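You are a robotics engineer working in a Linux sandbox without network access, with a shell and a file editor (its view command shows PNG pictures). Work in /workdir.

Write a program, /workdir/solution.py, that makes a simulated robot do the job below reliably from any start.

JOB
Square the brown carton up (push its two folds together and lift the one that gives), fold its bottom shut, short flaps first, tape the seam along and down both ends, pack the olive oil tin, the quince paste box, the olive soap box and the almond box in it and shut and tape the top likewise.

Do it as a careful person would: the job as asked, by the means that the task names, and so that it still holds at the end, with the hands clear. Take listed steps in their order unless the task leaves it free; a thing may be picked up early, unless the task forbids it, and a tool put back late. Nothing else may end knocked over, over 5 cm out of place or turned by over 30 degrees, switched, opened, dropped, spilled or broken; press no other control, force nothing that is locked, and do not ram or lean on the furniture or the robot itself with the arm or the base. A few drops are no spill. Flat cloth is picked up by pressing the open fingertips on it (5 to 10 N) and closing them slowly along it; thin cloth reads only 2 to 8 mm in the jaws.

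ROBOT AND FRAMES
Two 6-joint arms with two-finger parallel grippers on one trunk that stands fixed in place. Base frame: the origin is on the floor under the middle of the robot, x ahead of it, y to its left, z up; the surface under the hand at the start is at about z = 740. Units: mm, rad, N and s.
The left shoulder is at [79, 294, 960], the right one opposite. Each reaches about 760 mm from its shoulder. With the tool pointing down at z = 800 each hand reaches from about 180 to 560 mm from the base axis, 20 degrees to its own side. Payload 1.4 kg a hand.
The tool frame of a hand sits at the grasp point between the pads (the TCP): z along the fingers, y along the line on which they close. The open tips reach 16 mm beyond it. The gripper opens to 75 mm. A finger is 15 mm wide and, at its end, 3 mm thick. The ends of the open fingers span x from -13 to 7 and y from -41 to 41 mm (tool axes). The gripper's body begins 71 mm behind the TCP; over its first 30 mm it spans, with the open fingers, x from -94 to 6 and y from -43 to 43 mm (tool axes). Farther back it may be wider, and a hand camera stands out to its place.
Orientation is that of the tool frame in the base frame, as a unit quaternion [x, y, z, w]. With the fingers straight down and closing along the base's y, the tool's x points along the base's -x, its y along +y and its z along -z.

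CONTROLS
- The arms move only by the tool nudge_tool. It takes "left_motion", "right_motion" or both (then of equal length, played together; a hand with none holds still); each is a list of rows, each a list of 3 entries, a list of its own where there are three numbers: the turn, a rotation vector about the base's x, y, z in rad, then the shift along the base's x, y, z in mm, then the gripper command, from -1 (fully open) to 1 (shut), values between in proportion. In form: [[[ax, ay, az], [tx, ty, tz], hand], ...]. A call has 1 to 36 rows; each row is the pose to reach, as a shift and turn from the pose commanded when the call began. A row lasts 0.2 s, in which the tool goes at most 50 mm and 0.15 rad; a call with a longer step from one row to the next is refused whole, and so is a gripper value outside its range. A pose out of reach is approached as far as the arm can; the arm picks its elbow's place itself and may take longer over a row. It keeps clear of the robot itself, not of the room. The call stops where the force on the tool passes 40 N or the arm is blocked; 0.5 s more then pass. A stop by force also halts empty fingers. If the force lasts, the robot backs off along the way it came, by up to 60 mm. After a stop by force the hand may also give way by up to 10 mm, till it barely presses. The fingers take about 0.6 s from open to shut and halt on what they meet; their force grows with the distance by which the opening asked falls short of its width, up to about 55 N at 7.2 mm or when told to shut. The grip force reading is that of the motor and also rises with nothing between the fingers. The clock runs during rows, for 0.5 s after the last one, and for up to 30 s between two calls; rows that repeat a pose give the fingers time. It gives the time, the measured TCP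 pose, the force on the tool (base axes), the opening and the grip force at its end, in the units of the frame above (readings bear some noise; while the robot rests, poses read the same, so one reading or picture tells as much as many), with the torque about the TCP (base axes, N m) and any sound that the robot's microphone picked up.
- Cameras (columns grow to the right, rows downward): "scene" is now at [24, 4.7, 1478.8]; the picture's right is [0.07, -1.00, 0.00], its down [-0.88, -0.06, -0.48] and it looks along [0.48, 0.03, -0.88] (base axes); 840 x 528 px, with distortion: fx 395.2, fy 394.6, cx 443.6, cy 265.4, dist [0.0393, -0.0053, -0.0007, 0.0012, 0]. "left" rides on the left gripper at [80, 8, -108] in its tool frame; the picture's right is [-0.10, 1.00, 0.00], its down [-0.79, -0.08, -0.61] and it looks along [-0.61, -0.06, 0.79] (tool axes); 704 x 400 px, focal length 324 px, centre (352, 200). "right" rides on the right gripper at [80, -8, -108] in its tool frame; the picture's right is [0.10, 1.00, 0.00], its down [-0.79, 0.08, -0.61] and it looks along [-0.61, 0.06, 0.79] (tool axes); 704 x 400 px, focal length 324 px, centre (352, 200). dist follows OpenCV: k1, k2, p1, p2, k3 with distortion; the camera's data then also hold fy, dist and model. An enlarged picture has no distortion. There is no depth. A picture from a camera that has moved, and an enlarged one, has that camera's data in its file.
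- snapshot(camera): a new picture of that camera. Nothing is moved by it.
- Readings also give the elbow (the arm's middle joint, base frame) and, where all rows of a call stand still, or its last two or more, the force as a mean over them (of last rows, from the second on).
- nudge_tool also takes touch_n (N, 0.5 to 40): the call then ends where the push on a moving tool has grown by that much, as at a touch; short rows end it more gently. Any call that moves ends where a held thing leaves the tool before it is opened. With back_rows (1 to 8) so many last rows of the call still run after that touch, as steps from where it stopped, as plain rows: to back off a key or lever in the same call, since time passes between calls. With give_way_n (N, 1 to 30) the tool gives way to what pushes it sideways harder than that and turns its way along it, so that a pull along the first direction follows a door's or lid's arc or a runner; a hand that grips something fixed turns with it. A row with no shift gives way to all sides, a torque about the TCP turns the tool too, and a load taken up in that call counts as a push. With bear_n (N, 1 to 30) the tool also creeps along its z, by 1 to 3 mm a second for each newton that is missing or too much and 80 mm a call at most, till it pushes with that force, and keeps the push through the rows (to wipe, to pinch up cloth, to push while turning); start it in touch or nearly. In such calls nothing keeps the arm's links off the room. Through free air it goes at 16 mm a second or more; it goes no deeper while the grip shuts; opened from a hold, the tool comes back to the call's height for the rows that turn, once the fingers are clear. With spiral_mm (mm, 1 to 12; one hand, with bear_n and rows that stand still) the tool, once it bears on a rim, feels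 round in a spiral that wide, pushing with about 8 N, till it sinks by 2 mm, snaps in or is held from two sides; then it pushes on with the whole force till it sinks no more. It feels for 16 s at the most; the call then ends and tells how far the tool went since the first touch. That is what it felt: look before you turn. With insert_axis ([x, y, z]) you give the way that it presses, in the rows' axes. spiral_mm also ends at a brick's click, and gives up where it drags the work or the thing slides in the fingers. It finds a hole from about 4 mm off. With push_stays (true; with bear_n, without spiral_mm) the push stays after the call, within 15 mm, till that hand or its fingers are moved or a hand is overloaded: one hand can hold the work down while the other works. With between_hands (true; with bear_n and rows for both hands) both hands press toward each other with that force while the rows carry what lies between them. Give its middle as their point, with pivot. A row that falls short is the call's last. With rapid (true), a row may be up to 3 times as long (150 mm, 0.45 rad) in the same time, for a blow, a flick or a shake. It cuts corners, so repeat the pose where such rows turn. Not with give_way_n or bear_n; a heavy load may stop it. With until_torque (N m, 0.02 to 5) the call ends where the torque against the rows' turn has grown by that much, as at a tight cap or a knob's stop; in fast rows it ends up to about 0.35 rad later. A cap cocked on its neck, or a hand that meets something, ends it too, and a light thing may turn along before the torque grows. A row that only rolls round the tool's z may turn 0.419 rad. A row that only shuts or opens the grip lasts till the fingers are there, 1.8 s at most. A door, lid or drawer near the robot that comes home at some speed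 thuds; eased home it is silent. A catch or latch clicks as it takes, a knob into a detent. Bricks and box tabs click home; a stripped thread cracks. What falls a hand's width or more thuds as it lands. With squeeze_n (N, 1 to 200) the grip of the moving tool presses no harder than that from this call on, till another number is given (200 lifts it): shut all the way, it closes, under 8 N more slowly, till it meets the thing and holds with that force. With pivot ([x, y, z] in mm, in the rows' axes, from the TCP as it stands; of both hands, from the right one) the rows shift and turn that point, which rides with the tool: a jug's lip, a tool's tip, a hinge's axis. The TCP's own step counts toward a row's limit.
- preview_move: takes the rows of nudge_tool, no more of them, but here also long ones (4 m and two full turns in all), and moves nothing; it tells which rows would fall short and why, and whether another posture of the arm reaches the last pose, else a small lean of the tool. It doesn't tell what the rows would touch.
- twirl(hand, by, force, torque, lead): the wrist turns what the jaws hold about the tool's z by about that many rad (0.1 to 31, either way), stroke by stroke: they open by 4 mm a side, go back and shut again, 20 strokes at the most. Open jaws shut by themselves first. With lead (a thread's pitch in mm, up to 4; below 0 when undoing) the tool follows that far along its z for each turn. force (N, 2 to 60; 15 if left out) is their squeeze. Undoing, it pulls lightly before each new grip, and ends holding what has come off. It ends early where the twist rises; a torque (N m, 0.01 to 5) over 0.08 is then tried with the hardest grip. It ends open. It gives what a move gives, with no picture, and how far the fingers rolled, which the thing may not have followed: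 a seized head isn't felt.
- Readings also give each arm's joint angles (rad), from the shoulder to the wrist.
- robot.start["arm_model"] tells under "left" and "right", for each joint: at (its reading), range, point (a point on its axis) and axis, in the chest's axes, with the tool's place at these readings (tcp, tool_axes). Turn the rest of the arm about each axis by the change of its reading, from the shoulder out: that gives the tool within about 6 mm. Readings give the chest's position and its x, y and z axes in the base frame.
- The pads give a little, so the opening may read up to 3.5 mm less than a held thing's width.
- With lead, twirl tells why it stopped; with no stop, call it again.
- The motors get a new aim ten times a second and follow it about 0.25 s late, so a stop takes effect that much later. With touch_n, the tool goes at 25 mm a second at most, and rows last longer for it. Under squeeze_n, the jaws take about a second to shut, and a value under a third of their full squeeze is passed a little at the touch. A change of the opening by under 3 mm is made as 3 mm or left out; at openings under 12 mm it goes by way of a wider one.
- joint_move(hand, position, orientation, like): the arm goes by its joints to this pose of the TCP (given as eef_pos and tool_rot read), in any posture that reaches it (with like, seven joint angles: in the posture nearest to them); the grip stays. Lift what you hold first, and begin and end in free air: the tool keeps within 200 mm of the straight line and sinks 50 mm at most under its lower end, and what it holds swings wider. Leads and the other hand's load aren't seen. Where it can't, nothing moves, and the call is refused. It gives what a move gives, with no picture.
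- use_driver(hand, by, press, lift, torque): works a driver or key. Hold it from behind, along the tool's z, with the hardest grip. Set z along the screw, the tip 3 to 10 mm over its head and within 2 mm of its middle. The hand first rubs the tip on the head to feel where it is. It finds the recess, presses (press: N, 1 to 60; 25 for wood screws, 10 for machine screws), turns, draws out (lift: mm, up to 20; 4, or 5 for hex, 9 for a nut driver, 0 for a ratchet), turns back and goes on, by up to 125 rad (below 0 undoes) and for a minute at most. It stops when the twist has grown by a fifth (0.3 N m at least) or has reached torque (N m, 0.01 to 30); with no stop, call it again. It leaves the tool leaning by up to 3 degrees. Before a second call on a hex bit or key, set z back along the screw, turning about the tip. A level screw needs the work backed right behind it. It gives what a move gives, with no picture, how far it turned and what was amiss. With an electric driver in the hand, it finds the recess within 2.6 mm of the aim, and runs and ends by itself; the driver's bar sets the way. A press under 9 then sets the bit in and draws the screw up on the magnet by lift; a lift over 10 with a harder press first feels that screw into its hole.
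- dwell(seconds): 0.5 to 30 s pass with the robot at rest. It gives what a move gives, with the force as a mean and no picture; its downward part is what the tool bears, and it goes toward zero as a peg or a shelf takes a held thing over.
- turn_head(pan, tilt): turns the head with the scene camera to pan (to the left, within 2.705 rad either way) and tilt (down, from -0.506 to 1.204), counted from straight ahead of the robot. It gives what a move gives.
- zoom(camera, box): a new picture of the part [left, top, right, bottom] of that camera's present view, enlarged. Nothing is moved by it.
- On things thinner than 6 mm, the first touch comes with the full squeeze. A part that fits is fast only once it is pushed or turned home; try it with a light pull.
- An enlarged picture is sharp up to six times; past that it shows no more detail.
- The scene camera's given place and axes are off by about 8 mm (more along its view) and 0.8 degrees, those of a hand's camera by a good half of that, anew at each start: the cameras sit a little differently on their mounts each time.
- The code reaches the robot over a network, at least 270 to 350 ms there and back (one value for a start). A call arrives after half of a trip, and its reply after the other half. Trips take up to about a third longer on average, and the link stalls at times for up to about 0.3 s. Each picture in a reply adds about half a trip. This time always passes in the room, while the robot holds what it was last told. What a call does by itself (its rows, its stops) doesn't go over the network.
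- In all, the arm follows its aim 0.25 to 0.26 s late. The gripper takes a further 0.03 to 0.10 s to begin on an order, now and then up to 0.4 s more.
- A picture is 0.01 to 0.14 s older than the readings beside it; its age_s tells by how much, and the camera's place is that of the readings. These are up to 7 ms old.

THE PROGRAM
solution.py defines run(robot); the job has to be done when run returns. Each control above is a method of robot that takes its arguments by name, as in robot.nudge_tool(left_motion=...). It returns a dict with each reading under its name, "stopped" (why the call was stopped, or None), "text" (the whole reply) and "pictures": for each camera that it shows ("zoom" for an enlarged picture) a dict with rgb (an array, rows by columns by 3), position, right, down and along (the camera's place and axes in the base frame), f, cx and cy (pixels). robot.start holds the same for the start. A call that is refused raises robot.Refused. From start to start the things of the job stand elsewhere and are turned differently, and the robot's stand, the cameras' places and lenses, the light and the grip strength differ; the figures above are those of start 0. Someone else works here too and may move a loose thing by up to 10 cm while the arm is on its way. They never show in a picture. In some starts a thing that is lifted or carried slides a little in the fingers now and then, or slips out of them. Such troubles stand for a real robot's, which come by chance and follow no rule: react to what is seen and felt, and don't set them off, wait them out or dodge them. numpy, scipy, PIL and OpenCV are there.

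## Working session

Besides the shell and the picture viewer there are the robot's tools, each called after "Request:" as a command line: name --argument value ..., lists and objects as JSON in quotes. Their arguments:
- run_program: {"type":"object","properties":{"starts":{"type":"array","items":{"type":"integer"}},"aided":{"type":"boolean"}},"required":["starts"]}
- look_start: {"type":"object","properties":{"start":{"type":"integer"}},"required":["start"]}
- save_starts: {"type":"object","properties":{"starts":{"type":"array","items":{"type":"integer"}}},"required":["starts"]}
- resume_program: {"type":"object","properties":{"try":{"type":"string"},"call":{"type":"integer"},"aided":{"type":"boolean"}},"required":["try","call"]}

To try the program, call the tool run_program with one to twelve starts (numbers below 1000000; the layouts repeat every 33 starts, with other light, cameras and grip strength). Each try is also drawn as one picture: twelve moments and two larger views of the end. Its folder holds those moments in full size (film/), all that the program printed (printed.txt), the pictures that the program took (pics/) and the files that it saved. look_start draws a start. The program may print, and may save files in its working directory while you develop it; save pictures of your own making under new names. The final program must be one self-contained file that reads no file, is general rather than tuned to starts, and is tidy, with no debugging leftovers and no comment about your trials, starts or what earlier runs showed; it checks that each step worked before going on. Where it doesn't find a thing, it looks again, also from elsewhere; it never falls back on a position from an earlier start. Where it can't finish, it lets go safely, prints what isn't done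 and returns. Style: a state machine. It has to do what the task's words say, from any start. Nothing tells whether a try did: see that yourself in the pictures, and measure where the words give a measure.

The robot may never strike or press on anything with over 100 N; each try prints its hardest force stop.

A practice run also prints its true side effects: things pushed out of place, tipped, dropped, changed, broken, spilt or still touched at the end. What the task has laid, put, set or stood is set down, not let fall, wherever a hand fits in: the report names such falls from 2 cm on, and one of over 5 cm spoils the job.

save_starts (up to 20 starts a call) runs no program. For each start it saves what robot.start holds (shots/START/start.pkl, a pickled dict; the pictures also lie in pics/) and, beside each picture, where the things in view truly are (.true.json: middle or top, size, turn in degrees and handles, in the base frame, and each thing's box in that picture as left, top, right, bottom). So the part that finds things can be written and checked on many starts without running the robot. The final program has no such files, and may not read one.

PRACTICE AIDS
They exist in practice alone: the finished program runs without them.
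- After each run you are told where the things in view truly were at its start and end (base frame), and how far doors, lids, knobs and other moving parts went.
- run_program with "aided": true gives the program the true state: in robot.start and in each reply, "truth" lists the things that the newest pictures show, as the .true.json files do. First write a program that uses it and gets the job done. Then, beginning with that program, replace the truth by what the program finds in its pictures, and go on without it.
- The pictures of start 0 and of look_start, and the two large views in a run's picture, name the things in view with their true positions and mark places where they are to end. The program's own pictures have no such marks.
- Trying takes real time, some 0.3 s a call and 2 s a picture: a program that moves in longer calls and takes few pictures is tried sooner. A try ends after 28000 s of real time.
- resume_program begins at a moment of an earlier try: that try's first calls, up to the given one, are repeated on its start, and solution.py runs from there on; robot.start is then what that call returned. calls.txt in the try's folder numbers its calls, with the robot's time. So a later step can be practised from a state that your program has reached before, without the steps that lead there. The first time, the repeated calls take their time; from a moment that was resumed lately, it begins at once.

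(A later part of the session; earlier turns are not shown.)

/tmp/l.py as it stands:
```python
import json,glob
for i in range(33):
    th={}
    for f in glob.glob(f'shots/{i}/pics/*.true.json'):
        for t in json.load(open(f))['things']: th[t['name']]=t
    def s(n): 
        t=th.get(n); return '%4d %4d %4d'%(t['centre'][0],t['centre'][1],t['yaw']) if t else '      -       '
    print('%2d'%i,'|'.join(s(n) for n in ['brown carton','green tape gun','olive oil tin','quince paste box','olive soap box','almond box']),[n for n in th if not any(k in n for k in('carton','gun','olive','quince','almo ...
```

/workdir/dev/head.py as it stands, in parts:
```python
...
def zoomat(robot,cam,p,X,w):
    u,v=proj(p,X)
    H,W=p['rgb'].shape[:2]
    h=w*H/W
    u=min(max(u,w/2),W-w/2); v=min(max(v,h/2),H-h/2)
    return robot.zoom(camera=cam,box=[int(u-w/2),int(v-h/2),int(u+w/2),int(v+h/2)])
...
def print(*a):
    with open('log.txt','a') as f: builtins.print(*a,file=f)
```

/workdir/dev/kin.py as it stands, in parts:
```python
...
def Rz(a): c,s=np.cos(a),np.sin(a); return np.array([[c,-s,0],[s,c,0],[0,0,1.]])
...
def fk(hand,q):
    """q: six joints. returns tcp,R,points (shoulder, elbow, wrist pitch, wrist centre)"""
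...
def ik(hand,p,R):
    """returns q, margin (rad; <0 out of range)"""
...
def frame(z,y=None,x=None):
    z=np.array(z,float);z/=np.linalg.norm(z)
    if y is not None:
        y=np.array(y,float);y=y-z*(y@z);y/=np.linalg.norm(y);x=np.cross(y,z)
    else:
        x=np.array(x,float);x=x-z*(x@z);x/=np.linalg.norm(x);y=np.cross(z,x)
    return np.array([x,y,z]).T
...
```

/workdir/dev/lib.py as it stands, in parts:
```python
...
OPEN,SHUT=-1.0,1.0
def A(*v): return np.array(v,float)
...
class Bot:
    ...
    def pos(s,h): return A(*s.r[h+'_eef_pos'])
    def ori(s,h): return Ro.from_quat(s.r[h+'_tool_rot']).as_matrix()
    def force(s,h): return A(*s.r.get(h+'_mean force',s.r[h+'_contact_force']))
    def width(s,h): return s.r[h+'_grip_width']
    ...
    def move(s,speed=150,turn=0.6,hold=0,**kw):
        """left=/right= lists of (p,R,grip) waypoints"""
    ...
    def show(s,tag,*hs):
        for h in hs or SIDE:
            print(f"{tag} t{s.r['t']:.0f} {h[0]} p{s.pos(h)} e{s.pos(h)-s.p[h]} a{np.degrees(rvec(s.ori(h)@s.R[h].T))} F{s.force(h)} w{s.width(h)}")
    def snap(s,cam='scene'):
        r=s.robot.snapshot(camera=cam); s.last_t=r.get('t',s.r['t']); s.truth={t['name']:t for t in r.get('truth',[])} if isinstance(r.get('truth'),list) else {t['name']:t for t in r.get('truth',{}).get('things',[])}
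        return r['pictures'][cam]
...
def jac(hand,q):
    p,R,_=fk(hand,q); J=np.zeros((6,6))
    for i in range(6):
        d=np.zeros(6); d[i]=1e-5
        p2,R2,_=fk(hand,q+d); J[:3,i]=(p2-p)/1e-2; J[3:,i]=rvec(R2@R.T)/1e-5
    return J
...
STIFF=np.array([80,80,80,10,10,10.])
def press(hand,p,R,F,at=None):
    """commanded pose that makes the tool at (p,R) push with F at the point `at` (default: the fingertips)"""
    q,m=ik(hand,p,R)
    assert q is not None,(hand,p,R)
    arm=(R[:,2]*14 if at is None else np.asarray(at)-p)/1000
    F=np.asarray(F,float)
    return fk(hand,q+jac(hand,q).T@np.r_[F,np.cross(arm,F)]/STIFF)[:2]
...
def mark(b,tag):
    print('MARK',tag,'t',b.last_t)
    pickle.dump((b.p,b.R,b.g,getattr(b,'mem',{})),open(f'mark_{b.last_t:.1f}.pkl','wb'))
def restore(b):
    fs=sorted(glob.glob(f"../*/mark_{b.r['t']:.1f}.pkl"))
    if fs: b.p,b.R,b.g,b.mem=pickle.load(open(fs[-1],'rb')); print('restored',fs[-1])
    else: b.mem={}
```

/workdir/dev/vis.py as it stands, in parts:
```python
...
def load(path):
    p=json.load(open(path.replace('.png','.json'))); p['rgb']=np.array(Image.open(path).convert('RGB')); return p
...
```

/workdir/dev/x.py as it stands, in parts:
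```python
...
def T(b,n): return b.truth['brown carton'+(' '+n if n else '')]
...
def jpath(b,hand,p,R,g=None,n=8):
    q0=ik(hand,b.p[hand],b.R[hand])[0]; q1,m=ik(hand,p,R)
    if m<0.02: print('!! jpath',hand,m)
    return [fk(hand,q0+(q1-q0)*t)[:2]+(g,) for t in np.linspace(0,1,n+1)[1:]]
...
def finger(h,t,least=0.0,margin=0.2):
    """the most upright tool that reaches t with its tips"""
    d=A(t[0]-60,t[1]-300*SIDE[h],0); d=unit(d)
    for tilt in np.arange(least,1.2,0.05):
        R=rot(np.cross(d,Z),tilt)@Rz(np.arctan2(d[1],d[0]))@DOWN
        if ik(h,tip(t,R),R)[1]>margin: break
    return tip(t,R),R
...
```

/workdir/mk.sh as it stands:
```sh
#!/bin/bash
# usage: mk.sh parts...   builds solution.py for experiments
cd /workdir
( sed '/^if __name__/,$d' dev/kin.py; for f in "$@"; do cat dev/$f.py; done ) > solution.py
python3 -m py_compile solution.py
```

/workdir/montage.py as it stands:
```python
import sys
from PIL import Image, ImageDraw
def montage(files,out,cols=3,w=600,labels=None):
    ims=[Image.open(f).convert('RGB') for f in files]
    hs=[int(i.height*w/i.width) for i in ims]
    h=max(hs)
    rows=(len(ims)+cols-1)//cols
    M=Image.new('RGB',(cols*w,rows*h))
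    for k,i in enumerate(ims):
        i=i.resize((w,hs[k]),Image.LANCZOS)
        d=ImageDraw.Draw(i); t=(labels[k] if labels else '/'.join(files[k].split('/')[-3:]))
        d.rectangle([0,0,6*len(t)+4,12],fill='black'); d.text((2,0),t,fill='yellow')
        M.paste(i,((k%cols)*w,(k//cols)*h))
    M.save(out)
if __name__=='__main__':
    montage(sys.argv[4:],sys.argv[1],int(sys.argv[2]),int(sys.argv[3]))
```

```bash
cd /workdir; ls runs/004_start15/pics runs/005_start15/pics runs/006_start15/pics; ls pics | head; python3 - <<'E'
import json
t=json.load(open('shots/24/pics/000_scene.true.json')) if __import__('os').path.exists('shots/24/pics/000_scene.true.json') else None
print(json.dumps(t)[:3500])
E
ls shots/24 shots/24/pics
```

```text
runs/004_start15/pics:
000_left.json
000_left.png
000_right.json
000_right.png
000_scene.json
000_scene.png

runs/005_start15/pics:
000_left.json
000_left.png
000_right.json
000_right.png
000_scene.json
000_scene.png
003_scene.json
003_scene.png
004_zoom.json
004_zoom.png
005_zoom.json
005_zoom.png
006_zoom.json
006_zoom.png

runs/006_start15/pics:
000_left.json
000_left.png
000_right.json
000_right.png
000_scene.json
000_scene.png
003_right.json
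003_right.png
004_zoom.json
004_zoom.png
007_right.json
007_right.png
008_zoom.json
008_zoom.png
010_right.json
010_right.png
011_zoom.json
011_zoom.png
014_right.json
014_right.png
015_zoom.json
015_zoom.png
017_right.json
017_right.png
018_zoom.json
018_zoom.png
{"time_s": 0.0, "things": [{"name": "brown carton", "centre": [476.0, -173.0, 742.0], "size": [220.0, 101.0, 4.0], "yaw": -91.0, "tilt": 0, "foot_top_z": [740.0, 743.0]}, {"name": "olive oil tin", "centre": [433.0, 90.0, 759.0], "size": [123.0, 55.0, 38.0], "yaw": -55.0, "tilt": 0, "foot_top_z": [740.0, 778.0], "box": [344, 199, 395, 246]}, {"name": "brown carton inside", "top": [431.0, -172.0, 818.0], "size": [208.0, 138.0], "yaw": -91.0}, {"name": "quince paste box", "centre": [453.0, 250.0, 756.0], "size": [90.0, 56.0, 32.0], "yaw": -12.0, "tilt": 0, "foot_top_z": [740.0, 772.0], "box": [288, 205, 323, 244]}, {"name": "olive soap box", "centre": [578.0, 66.0, 755.0], "size": [80.0, 52.0, 30.0], "yaw": 79.0, "tilt": 0, "foot_top_z": [740.0, 770.0], "box": [358, 162, 392, 185]}, {"name": "almond box", "centre": [581.0, 227.0, 759.0], "size": [88.0, 54.0, 38.0], "yaw": -165.0, "tilt": 0, "foot_top_z": [740.0, 778.0], "box": [296, 160, 331, 200]}, {"name": "brown carton left bottom flap", "centre": [391.0, -136.0, 748.0], "handles": [[361.0, -160.0, 749.0]], "moves": "turns", "axis": [-0.01, -1.0, 0.03], "pivot": [430.0, -137.0, 748.0], "now": 0.0, "shut_open": [90.0, 0.0], "box": [433, 207, 495, 242]}, {"name": "brown carton front bottom flap", "centre": [387.0, -171.0, 742.0], "handles": [[358.0, -135.0, 742.0]], "moves": "turns", "axis": [0.01, 1.0, 0.0], "pivot": [425.0, -172.0, 742.0], "now": 0.0, "shut_open": [90.0, 0.0], "box": [434, 209, 522, 244]}, {"name": "brown carton left wall", "centre": [476.0, -137.0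, 748.0], "moves": "turns", "axis": [-1.0, 0.01, 0.0], "pivot": [475.0, -212.0, 749.0], "now": 2.0, "shut_open": [90.0, 0.0], "box": [427, 177, 489, 216]}, {"name": "brown carton back bottom flap", "centre": [385.0, -321.0, 751.0], "handles": [[355.0, -357.0, 751.0]], "moves": "turns", "axis": [-0.01, -1.0, 0.0], "pivot": [424.0, -322.0, 751.0], "now": 0.0, "shut_open": [90.0, 0.0], "box": [491, 196, 581, 234]}, {"name": "brown carton back wall", "centre": [474.0, -322.0, 751.0], "moves": "turns", "axis": [-1.0, 0.01, 0.0], "pivot": [473.0, -432.0, 749.0], "now": 178.0, "shut_open": [90.0, 0.0], "box": [481, 164, 573, 209]}, {"name": "brown carton left top flap", "centre": [561.0, -138.0, 748.0], "handles": [[591.0, -139.0, 748.0]], "moves": "turns", "axis": [0.01, 1.0, -0.03], "pivot": [523.0, -138.0, 748.0], "now": 0.0, "shut_open": [90.0, 0.0], "box": [424, 155, 481, 185]}, {"name": "brown carton front top flap", "centre": [565.0, -174.0, 742.0], "handles": [[595.0, -174.0, 742.0]], "moves": "turns", "axis": [-0.01, -1.0, 0.0], "pivot": [527.0, -173.0, 742.0], "now": 0.0, "shut_open": [90.0, 0.0], "box": [425, 155, 483, 185]}, {"name": "brown carton back top flap", "centre": [563.0, -323.0, 751.0], "handles": [[593.0, -324.0, 751.0]], "moves": "turns", "axis": [0.01, 1.0, 0.0], "pivot": [525.0, -323.0, 751.0], "now": 0.0, "shut_open": [90.0, 0.0], "box": [477, 143, 561, 175]}, {"name": "green tape gun", "centre": [520.0, -512.0, 769.0], "size": [307.0, 125.0, 58.0], "yaw": 15.0, "tilt": 0, "foot_top_z": [740.0, 798.0], "handles": [[434.0, -553.0, 769.0]], "box": [559, 108, 613, 178]}]}
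shots/24:
pics
start.pkl

shots/24/pics:
000_left.json
000_left.png
000_left.true.json
000_right.json
000_right.png
000_right.true.json
000_scene.json
000_scene.png
000_scene.true.json
```

```bash
cd /workdir; python3 montage.py m.png 3 520 runs/006_start15/pics/004_zoom.png runs/006_start15/pics/008_zoom.png runs/006_start15/pics/011_zoom.png runs/006_start15/pics/015_zoom.png runs/006_start15/pics/018_zoom.png runs/005_start15/pics/004_zoom.png runs/005_start15/pics/005_zoom.png runs/005_start15/pics/006_zoom.png; python3 /tmp/l.py | cut -c1-230
```

```text
 0  480 -108  -97|      -       | 370  119 -137| 375  277 -141| 511  151  176| 498  296 -114 []
 1  496 -195  -76|      -       | 690   -1 -112| 633  166  180| 511  106  140| 580    0 -174 ['spindle block']
 2  550 -276 -129|      -       | 391  -94 -163| 549   97   21| 603  -84 -171| 680   38   25 ['spindle block']
 3  448  -93  -65|      -       | 487  156   33| 422  323 -180| 668  104 -172| 673  267  -62 []
 4  379 -308  -71|      -       | 398  -88   80| 445   65  -12| 560  125  -59| 325   64  -83 ['spindle block', 'steel press disc']
 5       -       |      -       | 428   35   79| 406  204   26| 597   14   13| 547  192  179 []
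 6  461 -222  -94|      -       | 333   13 -133| 383  190 -134| 544   19   77| 563  131   15 ['spindle block', 'steel press disc']
 7  504 -216  -82|      -       | 524    6 -154| 373  -42   93| 651  128 -102| 461  166 -160 ['spindle block', 'steel press disc']
 8  430 -135  -96|      -       | 454   86 -135| 375  231   56| 620   61  -32| 635  278  171 []
 9       -       |      -       | 346  -20 -109| 399  157  -49| 507  -50 -118| 582  115  121 ['spindle block', 'steel press disc']
10  434 -272  -72|      -       | 327  -34  110| 420   84 -177| 444  -45 -142| 645  124 -169 ['spindle block']
11  512 -103  -64|      -       | 465  112   16| 529  317  -58| 742   58 -122| 602  164  173 []
12       -       |      -       | 365 -101 -162| 520  137 -130| 679  -47 -175| 658   96  144 ['spindle block']
13  457 -290  -10|      -       | 421  -42  -13| 428  132  -56| 635  111  115| 619  -86  -66 ['spindle block']
14  400  -75  -90| 424 -486   10| 264  101   86| 455  331  -35| 545  126  119| 352  225  -99 []
15  499 -145  -78| 526 -522   30| 472   95 -105| 337   92  -58| 465  252   21| 669   17  164 []
16  506 -241  -57|      -       | 441   41  102| 452  245 -177| 577  193   56| 715   23 -134 []
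17  403 -172  -74|      -       | 617  110  156| 430   83  163| 545  -17  139| 625 -142  114 ['spindle block', 'steel press disc']
18  368  -74  -62|      -       | 395  156  -20| 441  341  -77| 638  110   31| 631  262   -4 []
19  442 -222  -10|      -       | 370   86  179| 456  183    2| 496   20  129| 610  126   71 ['spindle block']
20       -       |      -       | 436  326   39| 487  105   17| 334  181  107| 703  215  -68 []
21  481 -228  -98|      -       | 393   -3 -172| 425  149  -42| 530  -22   94| 621   23  -94 ['spindle block']
22  462 -104  -73|      -       | 455  107 -118| 678  207  -84| 604   51   16| 562  264  -84 []
23       -       |      -       | 471   26  180| 391  143  -38| 508  217  162| 696  103   16 ['spindle block', 'steel press disc', 'woven press mat']
24  476 -173  -91| 520 -512   15| 433   90  -55| 453  250  -12| 578   66   79| 581  227 -165 []
25  495 -261  -74|      -       | 456  -47   11| 482   89  -28| 626   33 -169| 609  210 -132 ['spindle block']
26  418  -66  -89|      -       | 529  148   23| 401  300   -3| 661  112  169| 633  335  164 []
27  500 -175  -90|      -       | 359    3 -100| 402  192  -66| 584   -6   63| 535  148    9 ['spindle block', 'steel press disc']
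28       -       |      -       | 428   60 -171| 437  215  -68| 676   -3 -121| 568   41  115 ['spindle block', 'steel press disc']
29  437 -207  -54|      -       | 375   -9  -49| 562  -27 -153| 279  102  178| 502  142 -168 ['spindle block', 'steel press disc']
30       -       |      -       | 492  117    8| 454  220  169| 687  134  128| 700  265   65 ['spindle block']
31  402 -140  -77|      -       | 415   60    8| 341  201  -55| 557   66   97| 579  193  -70 ['spindle block', 'steel press disc']
32  505 -332  -84|      -       | 464  -78  112| 546   96  123| 573  -81   63| 676  -72    2 ['spindle block']
```

View /workdir/m.png

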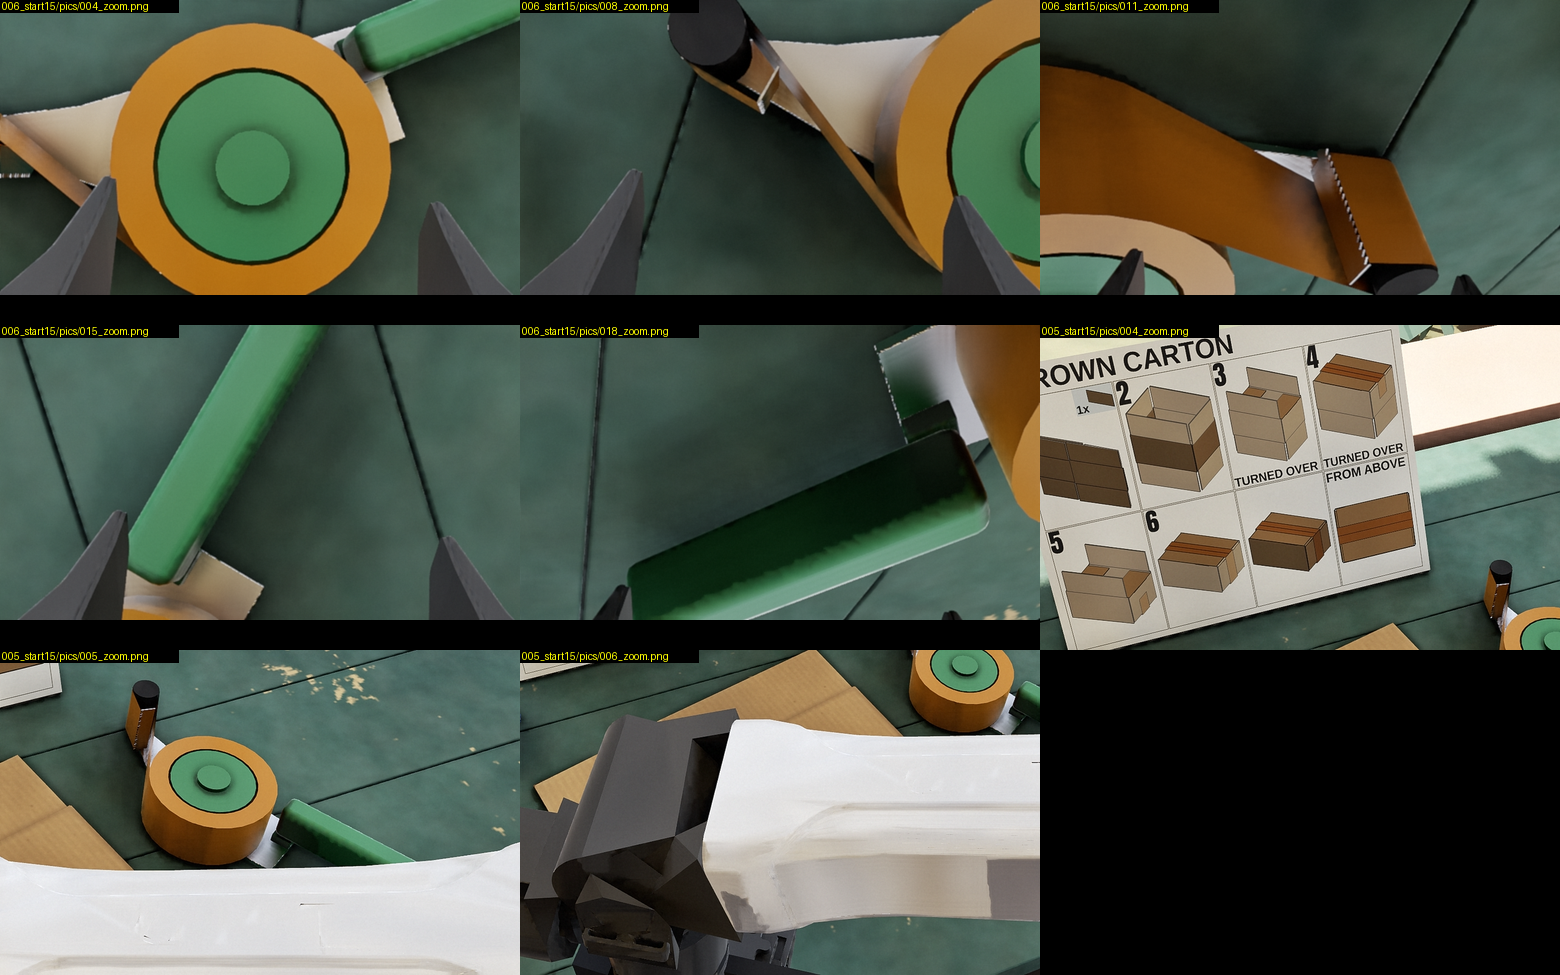

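```bash
cd /workdir; python3 montage.py m.png 2 780 runs/006_start15/pics/008_zoom.png runs/006_start15/pics/011_zoom.png runs/006_start15/pics/003_right.png runs/006_start15/pics/007_right.png
```

```text
(no output)
```

View /workdir/m.png

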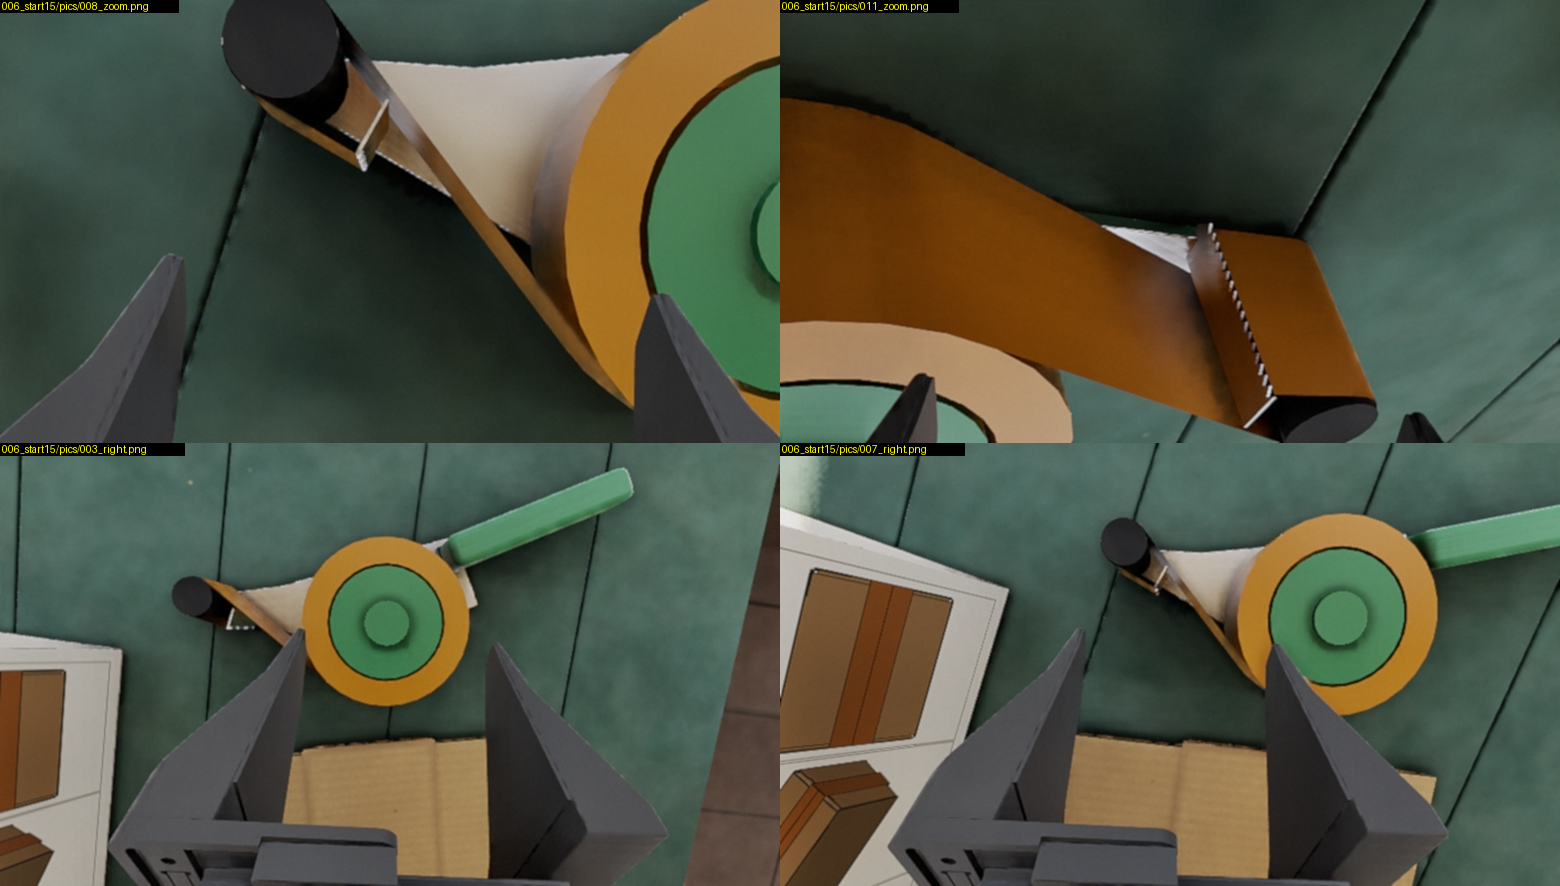

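```bash
cd /workdir; cat > /tmp/gs.py <<'E'
import sys; sys.path.insert(0,'dev')
from kin import *
np.set_printoptions(suppress=True,precision=2,linewidth=170)
Z=np.array([0,0,1.])
# gun frame: columns h (roller->handle), m (blade side), k = h x m ; lying: h=-X, m=+Y, k=-Z
def grip(tau,flip,gh=200):
    z=np.array([-np.sin(tau),0,np.cos(tau)])
    G=frame(z,y=[0,1 if not flip else -1,0])
    return np.array([gh,38,3.]),G
def gunR(psi,al):
    t=np.array([np.cos(psi),np.sin(psi),0]); h=t*np.cos(al)+Z*np.sin(al); m=-t*np.sin(al)+Z*np.cos(al)
    return np.array([h,m,np.cross(h,m)]).T
def lying(yaw):
    h=-np.array([np.cos(yaw),np.sin(yaw),0]); m=np.array([-np.sin(yaw),np.cos(yaw),0])
    return np.array([h,m,np.cross(h,m)]).T
if __name__=='__main__':
  for flip in (0,1):
    for tau in range(-45,76,15):
        g,G=grip(np.radians(tau),flip); o=[]
        for c,yaw in [((424,-486),10),((520,-512),15),((526,-522),30),((570,-650),10),((560,-480),30),((430,-640),30)]:
            L=lying(np.radians(yaw)); roller=np.array([*c,769.])-L@[141,51,0]
            o.append(ik('right',roller+L@g,L@G)[1])
        print('pick',flip,tau,np.array(o))
  path=[(-124,-55,80),(-124,0,75),(-60,12,60),(60,12,40),(124,0,25),(124,-60,20),(124,-60,70)]
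  for hand in ('right',):
   for flip in (0,1):
    for tau in range(-45,76,15):
        g,G=grip(np.radians(tau),flip); best=[]
        for psi in range(0,360,15):
          bb=(-9,)
          for cx in (350,400,450,500,550):
            for cy in (-250,-150,-50,50):
                t=np.array([np.cos(np.radians(psi)),np.sin(np.radians(psi)),0]); m=9
                for zt in (920,846):
                    for s,dz,al in path:
                        R=gunR(np.radians(psi),np.radians(al)); m=min(m,ik(hand,np.array([cx,cy,zt+dz])+t*s+R@g,R@G)[1])
                        if m<bb[0]: break
                if m>bb[0]: bb=(round(m,2),psi,cx,cy)
          if bb[0]>0: best.append(bb)
        print(hand,flip,tau,[(float(b[0]),)+b[1:] for b in best])
E
python3 /tmp/gs.py
```

```text
pick 0 -45 [-0.05 -0.99 -0.89 -2.05 -1.12 -0.44]
pick 0 -30 [ 0.16 -0.59 -0.54 -1.67 -0.75 -0.18]
pick 0 -15 [ 0.52 -0.16 -0.19 -1.26 -0.37  0.21]
pick 0 0 [ 0.83  0.46  0.36 -0.84  0.18  0.42]
pick 0 15 [ 1.12  0.84  0.66 -0.42  0.65  0.53]
pick 0 30 [ 0.9   1.14  0.88 -0.02  0.94  0.59]
pick 0 45 [0.73 0.93 0.8  0.75 0.84 0.5 ]
pick 0 60 [0.59 0.71 0.54 0.69 0.6  0.36]
pick 0 75 [0.35 0.52 0.29 0.51 0.37 0.06]
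pick 1 -45 [-0.6  -0.46 -0.45 -1.56 -0.65 -0.13]
pick 1 -30 [-0.46 -0.42 -0.08 -1.12 -0.24  0.18]
pick 1 -15 [-0.33 -0.31 -0.02 -0.68 -0.12  0.3 ]
pick 1 0 [-0.22 -0.22  0.08 -0.27 -0.03  0.39]
pick 1 15 [-0.14 -0.16  0.15 -0.12  0.03  0.48]
pick 1 30 [-0.09 -0.13  0.2  -0.11  0.07  0.56]
pick 1 45 [-0.09 -0.16  0.22 -0.15  0.06  0.52]
pick 1 60 [-0.17 -0.29  0.19 -0.28 -0.02  0.34]
pick 1 75 [-0.47 -0.58 -0.01 -0.58 -0.31 -0.18]
right 0 -45 []
right 0 -30 []
right 0 -15 []
right 0 0 []
right 0 15 []
right 0 30 []
right 0 45 []
right 0 60 []
right 0 75 []
right 1 -45 []
right 1 -30 []
right 1 -15 [(0.05, 105, 550, -50), (0.21, 120, 550, 50), (0.19, 135, 550, 50)]
right 1 0 [(0.16, 60, 450, -250), (0.44, 75, 550, -250), (0.51, 90, 550, -250), (0.53, 105, 550, -50), (0.59, 120, 500, 50), (0.47, 135, 550, 50), (0.15, 150, 550, 50)]
right 1 15 [(0.13, 75, 450, -250), (0.4, 90, 550, -250), (0.55, 105, 550, -250), (0.58, 120, 550, -50), (0.73, 135, 550, 50), (0.5, 150, 350, 50), (0.16, 165, 350, 50)]
right 1 30 [(0.34, 105, 550, -250), (0.5, 120, 550, -250), (0.54, 135, 550, -150), (0.49, 150, 500, -50), (0.52, 165, 400, 50), (0.27, 180, 350, 50)]
right 1 45 [(0.24, 120, 500, -250), (0.28, 135, 500, -150), (0.29, 150, 450, -50), (0.28, 165, 400, -50), (0.22, 180, 350, -50)]
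right 1 60 []
right 1 75 []
```

```bash
cd /workdir; cat > /tmp/gs2.py <<'E'
import sys; sys.path.insert(0,'/tmp')
from gs import *
path=[(-124,-55,80),(-124,0,75),(-60,12,60),(60,12,40),(124,0,25),(124,-60,20),(124,-60,70)]
for tau in (10,20,30):
  g,G=grip(np.radians(tau),1,195)
  for psi in (90,120,150,165,180,195):
    t=np.array([np.cos(np.radians(psi)),np.sin(np.radians(psi)),0]); o=[]
    for cx,cy in [(400,-150),(400,-50),(400,50),(450,-150),(450,-50),(450,50),(500,-150),(500,-50),(500,50)]:
        m=[]
        for zt in (920,846):
            for s,dz,al in path:
                R=gunR(np.radians(psi),np.radians(al)); m.append(ik('right',np.array([cx,cy,zt+dz])+t*s+R@g,R@G)[1])
        o.append(min(m))
    print(tau,psi,np.array(o))
g,G=grip(np.radians(20),1,195)
for psi,c in ((180,(430,0)),(90,(470,-150))):
  t=np.array([np.cos(np.radians(psi)),np.sin(np.radians(psi)),0])
  for zt in (920,846):
    for s,dz,al in path:
        R=gunR(np.radians(psi),np.radians(al)); p=np.array([*c,zt+dz])+t*s+R@g; q,m=ik('right',p,R@G); print(psi,p.round(),q,round(m,2),np.array(fk('right',q)[2][1:]).round().tolist() if q is not None else '')
E
python3 /tmp/gs2.py
```

```text
10 90 [ 0.16 -0.46 -1.47  0.24 -0.55 -1.5   0.32 -0.72 -1.64]
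10 120 [0.32 0.38 0.37 0.31 0.48 0.45 0.32 0.58 0.26]
10 150 [-0.39 -0.    0.3  -0.46 -0.03  0.27 -0.44 -0.03  0.28]
10 165 [-1.61 -0.44 -0.03 -1.94 -0.49 -0.06 -1.64 -0.46 -0.05]
10 180 [-0.89 -1.85 -0.48 -1.03 -1.82 -0.48 -1.87 -1.28 -0.41]
10 195 [-1.08 -1.67 -1.54 -1.05 -0.73 -1.08 -1.49 -1.25 -0.98]
20 90 [-0.36 -1.55 -2.7  -0.26 -1.34 -2.51 -0.33 -1.32 -2.37]
20 120 [ 0.25  0.24 -0.28  0.36  0.33 -0.28  0.47  0.42 -0.33]
20 150 [ 0.07  0.31  0.54 -0.09  0.23  0.51 -0.14  0.2   0.48]
20 165 [-0.56 -0.08  0.2  -1.19 -0.18  0.16 -1.19 -0.21 -0.09]
20 180 [-0.04 -1.12 -0.2  -1.65 -1.44 -0.25 -1.77 -1.13 -0.56]
20 195 [-0.72 -1.67 -1.32 -0.88 -1.63 -1.03 -1.32 -1.18 -1.19]
30 90 [-1.16 -2.18 -3.17 -1.15 -2.23 -3.25 -1.13 -2.24 -3.31]
30 120 [ 0.16 -0.01 -0.98  0.24  0.21 -0.85  0.32  0.28 -0.82]
30 150 [ 0.28  0.35  0.39  0.31  0.48  0.49  0.19  0.47 -0.02]
30 165 [-0.01  0.33  0.5  -0.21  0.16  0.09 -0.48 -0.19 -0.38]
30 180 [ 0.02 -0.21 -0.03 -1.41 -0.61 -0.4  -1.61 -0.66 -0.8 ]
30 195 [-1.   -1.47 -0.69 -0.79 -1.58 -0.89 -1.22 -1.19 -1.33]
180 [ 558.    3. 1064.] [ 0.32  0.81  0.73  0.79  0.51 -0.87] 0.48 [[259.0, -233.0, 1143.0], [490.0, -155.0, 1211.0], [541.0, -138.0, 1160.0]]
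180 [ 540.    3. 1118.] [ 0.34  0.73  0.66  0.87  0.54 -0.89] 0.42 [[244.0, -234.0, 1157.0], [461.0, -157.0, 1260.0], [515.0, -138.0, 1213.0]]
180 [ 425.    3. 1120.] [ 0.47  0.07  1.68  0.29  0.71 -0.92] 0.67 [[93.0, -283.0, 1223.0], [318.0, -168.0, 1239.0], [376.0, -138.0, 1205.0]]
180 [ 245.    3. 1086.] [ 0.97 -0.6   2.45 -0.05  1.25 -0.98] 0.6 [[-12.0, -406.0, 1178.0], [129.0, -198.0, 1167.0], [170.0, -138.0, 1150.0]]
180 [ 145.    3. 1037.] [ 1.59 -0.72  2.81 -0.36  1.91 -1.11] 0.25 [[64.0, -454.0, 1159.0], [58.0, -211.0, 1090.0], [56.0, -138.0, 1078.0]]
180 [136.   3. 962.] [ 1.67 -0.28  3.06 -1.08  2.   -1.19] -0.01 [[65.0, -353.0, 1214.0], [51.0, -211.0, 1006.0], [43.0, -138.0, 996.0]]
180 [ 275.    3. 1056.] [ 0.73 -0.37  2.29  0.08  0.9  -0.64] 0.77 [[4.0, -350.0, 1206.0], [191.0, -183.0, 1179.0], [241.0, -138.0, 1149.0]]
180 [558.   3. 990.] [ 0.32  0.76  1.11  0.46  0.51 -0.87] 0.48 [[251.0, -236.0, 1152.0], [490.0, -155.0, 1137.0], [541.0, -138.0, 1086.0]]
180 [ 540.    3. 1044.] [ 0.34  0.62  1.14  0.5   0.54 -0.89] 0.51 [[224.0, -242.0, 1175.0], [461.0, -157.0, 1186.0], [515.0, -138.0, 1139.0]]
180 [ 425.    3. 1046.] [ 0.47  0.09  1.95 -0.    0.71 -0.92] 0.67 [[99.0, -280.0, 1223.0], [318.0, -168.0, 1165.0], [376.0, -138.0, 1131.0]]
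180 [ 245.    3. 1012.] [ 0.97 -0.51  2.72 -0.4   1.25 -0.98] 0.33 [[-1.0, -390.0, 1190.0], [129.0, -198.0, 1093.0], [170.0, -138.0, 1076.0]]
180 [145.   3. 963.] [ 1.59 -0.38  3.04 -0.94  1.91 -1.11] 0.01 [[62.0, -378.0, 1205.0], [58.0, -211.0, 1016.0], [56.0, -138.0, 1004.0]]
180 [136.   3. 888.] [ 1.67  0.69  3.09 -2.08  2.   -1.19] -0.55 [[41.0, -113.0, 1164.0], [51.0, -211.0, 932.0], [43.0, -138.0, 922.0]]
180 [275.   3. 982.] [ 0.73 -0.28  2.53 -0.26  0.9  -0.64] 0.52 [[21.0, -334.0, 1214.0], [191.0, -183.0, 1105.0], [241.0, -138.0, 1075.0]]
90 [ 473. -278. 1064.] [ 0.14 -0.25  2.18 -0.01  1.77 -0.11] 0.87 [[15.0, -307.0, 1216.0], [263.0, -270.0, 1186.0], [332.0, -261.0, 1160.0]]
90 [ 473. -260. 1118.] [ 0.24 -0.23  1.96  0.2   1.88 -0.17] 1.1 [[20.0, -310.0, 1217.0], [264.0, -251.0, 1239.0], [332.0, -235.0, 1213.0]]
90 [ 473. -145. 1120.] [ 0.64  0.    1.76  0.23  2.35 -0.24] 0.76 [[76.0, -288.0, 1224.0], [278.0, -137.0, 1236.0], [332.0, -96.0, 1205.0]]
90 [ 473.   35. 1086.] [ 0.99  0.66  1.06  0.49  2.76 -0.31] 0.35 [[160.0, -149.0, 1169.0], [299.0, 60.0, 1193.0], [332.0, 110.0, 1150.0]]
90 [ 473.  135. 1037.] None -0.27 
90 [473. 144. 962.] None -0.16 
90 [ 473.    5. 1056.] [0.89 0.39 1.48 0.27 2.51 0.11] 0.6 [[135.0, -206.0, 1204.0], [293.0, -10.0, 1189.0], [332.0, 39.0, 1149.0]]
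90 [ 473. -278.  990.] [ 0.14 -0.16  2.42 -0.34  1.77 -0.11] 0.64 [[38.0, -303.0, 1221.0], [263.0, -270.0, 1112.0], [332.0, -261.0, 1086.0]]
90 [ 473. -260. 1044.] [ 0.24 -0.22  2.24 -0.1   1.88 -0.17] 0.82 [[25.0, -309.0, 1218.0], [264.0, -251.0, 1165.0], [332.0, -235.0, 1139.0]]
90 [ 473. -145. 1046.] [ 0.64  0.03  2.03 -0.06  2.35 -0.24] 0.76 [[82.0, -283.0, 1224.0], [278.0, -137.0, 1162.0], [332.0, -96.0, 1131.0]]
90 [ 473.   35. 1012.] [ 0.99  0.67  1.33  0.2   2.76 -0.31] 0.35 [[162.0, -146.0, 1166.0], [299.0, 60.0, 1119.0], [332.0, 110.0, 1076.0]]
90 [473. 135. 963.] None -0.09 
90 [473. 144. 888.] None -0.1 
90 [473.   5. 982.] [ 0.89  0.45  1.7  -0.    2.51  0.11] 0.6 [[144.0, -196.0, 1198.0], [293.0, -10.0, 1115.0], [332.0, 39.0, 1075.0]]
```

```bash
cd /workdir; cat > dev/g.py <<'E'
TAU=np.radians(15); GH=188.
GP=A(GH,38,3); GR=frame([-np.sin(TAU),0,np.cos(TAU)],y=[0,-1,0])
def gunR(psi,al):
    t=A(np.cos(psi),np.sin(psi),0); al=np.radians(al); h=t*np.cos(al)+Z*np.sin(al); m=-t*np.sin(al)+Z*np.cos(al)
    return np.array([h,m,np.cross(h,m)]).T
def lying(yaw):
    h=-A(np.cos(yaw),np.sin(yaw),0); m=A(-np.sin(yaw),np.cos(yaw),0)
    return np.array([h,m,np.cross(h,m)]).T
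def load(hand,p,R,loads):
    """commanded pose for the tool at (p,R) pushing with forces at points"""
    q,m=ik(hand,p,R); assert q is not None,(hand,p,R)
    w=sum(np.r_[np.asarray(F,float),np.cross((np.asarray(at)-p)/1000,F)] for F,at in loads)
    return fk(hand,q+jac(hand,q).T@w/STIFF)[:2]
GW=3.0
def gunpose(roller,G,F=(0,0,0),w=1):
    return load('right',roller+G@GP,G@GR,[(F,roller),(Z*GW*w,roller+G@A(130,45,0))])
def roller_now(b):
    G=b.ori('right')@GR.T; return b.pos('right')-G@GP,G
def gshow(b,tag):
    r,G=roller_now(b); print(f"{tag} t{b.r['t']:.0f} roller{r} al{np.degrees(np.arctan2(G[2,0],G[2,1])):.1f} k{G[:,2]*100} F{b.force('right')} T{A(*b.r['right_torque'])*10} w{b.width('right')}")
def gun_pick(b,c,yaw):
    L=lying(yaw); roller=A(c[0],c[1],769)-L@A(141,51,0); p=roller+L@GP
    for d in np.arange(0,0.6,0.02):
        R=Rz(d)@L@GR
        if min(ik('right',p+Z*z,R)[1] for z in (0,100))>0.05: break
    print('misalign',d,ik('right',p,R))
    b.move(right=jpath(b,'right',p+Z*100,R,OPEN,10),turn=0.73)
    b.move(right=(p,),speed=100,hold=1); b.show('at','right'); b.snap('right')
    b.move(right=(None,None,SHUT),hold=4,squeeze_n=200); b.show('shut','right'); b.snap('right')
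    b.move(right=(p+Z*150,),speed=100,hold=2); b.show('up','right'); gshow(b,'up'); b.snap(); b.snap('right')
    b.mem['gun']=(p,R)
E
cat > dev/e3.py <<'E'
def run(robot):
    b=Bot(robot); restore(b); b.snap()
    t=b.truth['green tape gun']
    gun_pick(b,t['centre'],np.radians(t['yaw']))
    psi=np.pi/2
    b.move(right=jpath(b,'right',*gunpose(A(480,-390,800),gunR(psi,60)),None,12),hold=2); gshow(b,'over'); b.show('over','right'); p=b.snap(); zoomat(robot,'scene',p,[480,-350,850],300)
    b.snap(); print(b.truth.get('green tape gun')); mark(b,'gun')
E
./mk.sh head lib x g e3
```

```text
(no output)
```

Request:
run_program --starts '[24]' --aided true

```text
start 24: the program ran to its end; ended at 24 s after 14 calls; force stops 0; side effects: parcel gun is still touched; picture: runs/030_start24/film.png
truly, at the start (base frame, mm): brown carton middle [476.0, -173.0, 742.0], turned -91.0 degrees; olive oil tin middle [433.0, 90.0, 759.0], turned -55.0 degrees; brown carton inside top [431.0, -172.0, 818.0], turned -91.0 degrees; quince paste box middle [453.0, 250.0, 756.0], turned -12.0 degrees; olive soap box middle [578.0, 66.0, 755.0], turned 79.0 degrees; almond box middle [581.0, 227.0, 759.0], turned -165.0 degrees; brown carton left bottom flap middle [391.0, -136.0, 748.0], turned to 0.0 degrees (shut 90.0, open 0.0); brown carton front bottom flap middle [387.0, -171.0, 742.0], turned to 0.0 degrees (shut 90.0, open 0.0); brown carton left wall middle [476.0, -137.0, 748.0], turned to 2.0 degrees (shut 90.0, open 0.0); brown carton back bottom flap middle [385.0, -321.0, 751.0], turned to 0.0 degrees (shut 90.0, open 0.0); brown carton back wall middle [474.0, -322.0, 751.0], turned to 178.0 degrees (shut 90.0, open 0.0); brown carton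 left top flap middle [561.0, -138.0, 748.0], turned to 0.0 degrees (shut 90.0, open 0.0); brown carton front top flap middle [565.0, -174.0, 742.0], turned to 0.0 degrees (shut 90.0, open 0.0); brown carton back top flap middle [563.0, -323.0, 751.0], turned to 0.0 degrees (shut 90.0, open 0.0); green tape gun middle [520.0, -512.0, 769.0], turned 15.0 degrees
truly, at the end (base frame, mm): brown carton middle [472.0, -163.0, 742.0], turned -91.0 degrees; olive oil tin middle [433.0, 90.0, 759.0], turned -55.0 degrees; brown carton inside top [427.0, -163.0, 818.0], turned -91.0 degrees; quince paste box middle [453.0, 250.0, 756.0], turned -12.0 degrees; olive soap box middle [578.0, 66.0, 755.0], turned 79.0 degrees; almond box middle [581.0, 227.0, 759.0], turned -165.0 degrees; green tape gun middle [479.0, -363.0, 935.0], turned -99.0 degrees; brown carton back wall middle [470.0, -313.0, 751.0], turned to 178.0 degrees (shut 90.0, open 0.0); brown carton back top flap middle [559.0, -314.0, 751.0], turned to 0.0 degrees (shut 90.0, open 0.0); brown carton back bottom flap middle [381.0, -312.0, 751.0], turned to 0.0 degrees (shut 90.0, open 0.0); brown carton front top flap middle [560.0, -165.0, 742.0], turned to 0.0 degrees (shut 90.0, open 0.0); brown carton left wall middle [472.0, -128.0, 748.0], turned to 2.0 degrees (shut 90.0, open 0.0); brown carton front bottom flap middle [383.0, -162.0, 742.0], turned to 0.0 degrees (shut 90.0, open 0.0); brown carton left top flap middle [557.0, -129.0, 748.0], turned to 0.0 degrees (shut 90.0, open 0.0); brown carton left bottom flap middle [387.0, -127.0, 748.0], turned to 0.0 degrees (shut 90.0, open 0.0); leaflet middle [803.0, -86.0, 873.0], turned -89.0 degrees
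truly, parts that move: brown carton left bottom flap turns from 90 (shut) to 0 (open) degrees: 0 at the start, 0 to 0 on the way, 0 at the end; brown carton front bottom flap turns from 90 (shut) to 0 (open) degrees: 0 at the start, 0 to 0 on the way, 0 at the end; brown carton left wall turns from 90 (shut) to 0 (open) degrees: 2 at the start, 2 to 2 on the way, 2 at the end; brown carton back bottom flap turns from 90 (shut) to 0 (open) degrees: 0 at the start, 0 to 0 on the way, 0 at the end; brown carton back wall turns from 90 (shut) to 0 (open) degrees: 178 at the start, 178 to 178 on the way, 178 at the end; brown carton left top flap turns from 90 (shut) to 0 (open) degrees: 0 at the start, 0 to 0 on the way, 0 at the end; brown carton front top flap turns from 90 (shut) to 0 (open) degrees: 0 at the start, 0 to 0 on the way, 0 at the end; brown carton back top flap turns from 90 (shut) to 0 (open) degrees: 0 at the start, 0 to 0 on the way, 0 at the end
```

```bash
cd /workdir; ./lg; ./pm 7 3 520
```

```text
/workdir/runs/030_start24
misalign 0.22 (array([-0.7,  0.9,  1.5,  0.6,  1.3,  2. ]), np.float64(0.06580384765669955))
at t7 r p[ 479.7 -540.   772.9] e[ 1.7 -3.3  6.9] a[-0.9 -0.3  0.2] F[ 0.2 -0.3  1.5] w74.9
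shut t10 r p[ 481.8 -542.4  772.1] e[ 3.8 -5.7  6.1] a[-1.3 -0.8 -0.4] F[ 0.9 -0.9  1.6] w21.8
up t13 r p[ 466.2 -535.4  889. ] e[-11.8   1.3 -27. ] a[ 0.8  4.6 -0.6] F[ 0.7  0.  -5.3] w21.8
up t13 roller[ 650.6 -483.9  878. ] al52.3 k[ -8.    1.5 -99.7] F[ 0.7  0.  -5.3] T[-1.3  1.6 -0.2] w21.8
over t23 roller[ 471.  -385.7  789. ] al61.0 k[99.9  0.4 -4.3] F[ 2.8 -0.3 -3.8] T[2.5 0.2 0.5] w21.8
over t23 r p[ 481.6 -327.8  971.6] e[ -9.3   2.3 -37.7] a[1.7 7.8 0.4] F[ 2.8 -0.3 -3.8] w21.8
{'name': 'green tape gun', 'centre': [479.0, -363.0, 935.0], 'size': [307.0, 125.0, 58.0], 'yaw': -99.0, 'tilt': 86, 'foot_top_z': [768.0, 1102.0], 'handles': [[486.0, -305.0, 1010.0]]}
MARK gun t 23.0
```

View /workdir/m.png

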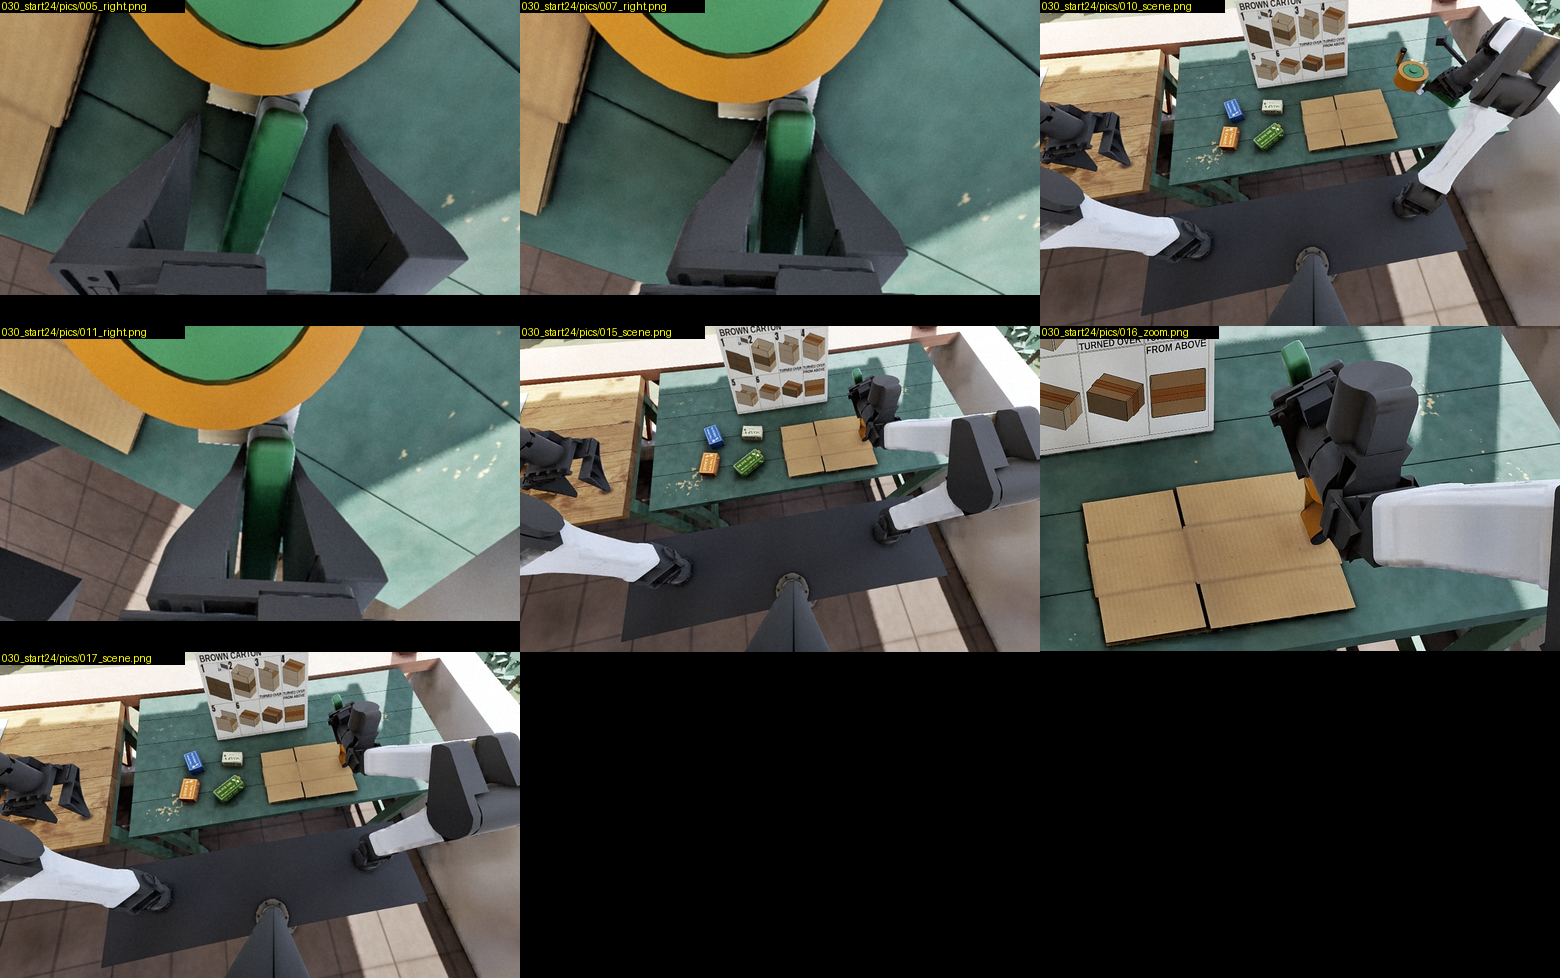

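```bash
cd /workdir; tail -6 runs/030_start24/calls.txt | cut -c1-100; cat > dev/e3.py <<'E'
def run(robot):
    b=Bot(robot); restore(b); p0=b.snap()
    global GW; GW=4.3
    psi=np.pi/2
    p,R=finger('left',A(390,-70,830),0.6); b.move(left=jpath(b,'left',p,R,SHUT))
    p,R=finger('left',A(390,-80,750),0.6); b.move(left=press('left',p,R,-Z*12),speed=80)
    def at(y,z,al,F=(0,0,0)): return gunpose(A(480,y,z),gunR(psi,al),F)
    def look(tag):
        gshow(b,tag); r,G=roller_now(b); zoomat(robot,'scene',p0,r+[0,-10,0],150)
    b.move(right=at(-400,790,60),hold=2); look('over')
    b.move(right=at(-400,765,60,(0,0,-6)),speed=40,hold=2); look('on')
    b.move(right=at(-340,765,60,(0,0,-6)),speed=40,hold=2); look('60')
    b.move(right=at(-280,765,60,(0,0,-6)),speed=40,hold=2); look('120')
    b.move(right=at(-220,765,60,(0,0,-6)),speed=40,hold=2); look('180')
    b.move(right=at(-180,820,60),speed=40,hold=2); look('up')
    b.snap(); print([n for n in b.truth]); mark(b,'laid')
E
./mk.sh head lib x g e3
```

```text
9 13.8 s snapshot
10 22.0 s nudge_tool
11 23.0 s nudge_tool
12 23.3 s snapshot
13 23.8 s zoom
14 24.2 s snapshot
```

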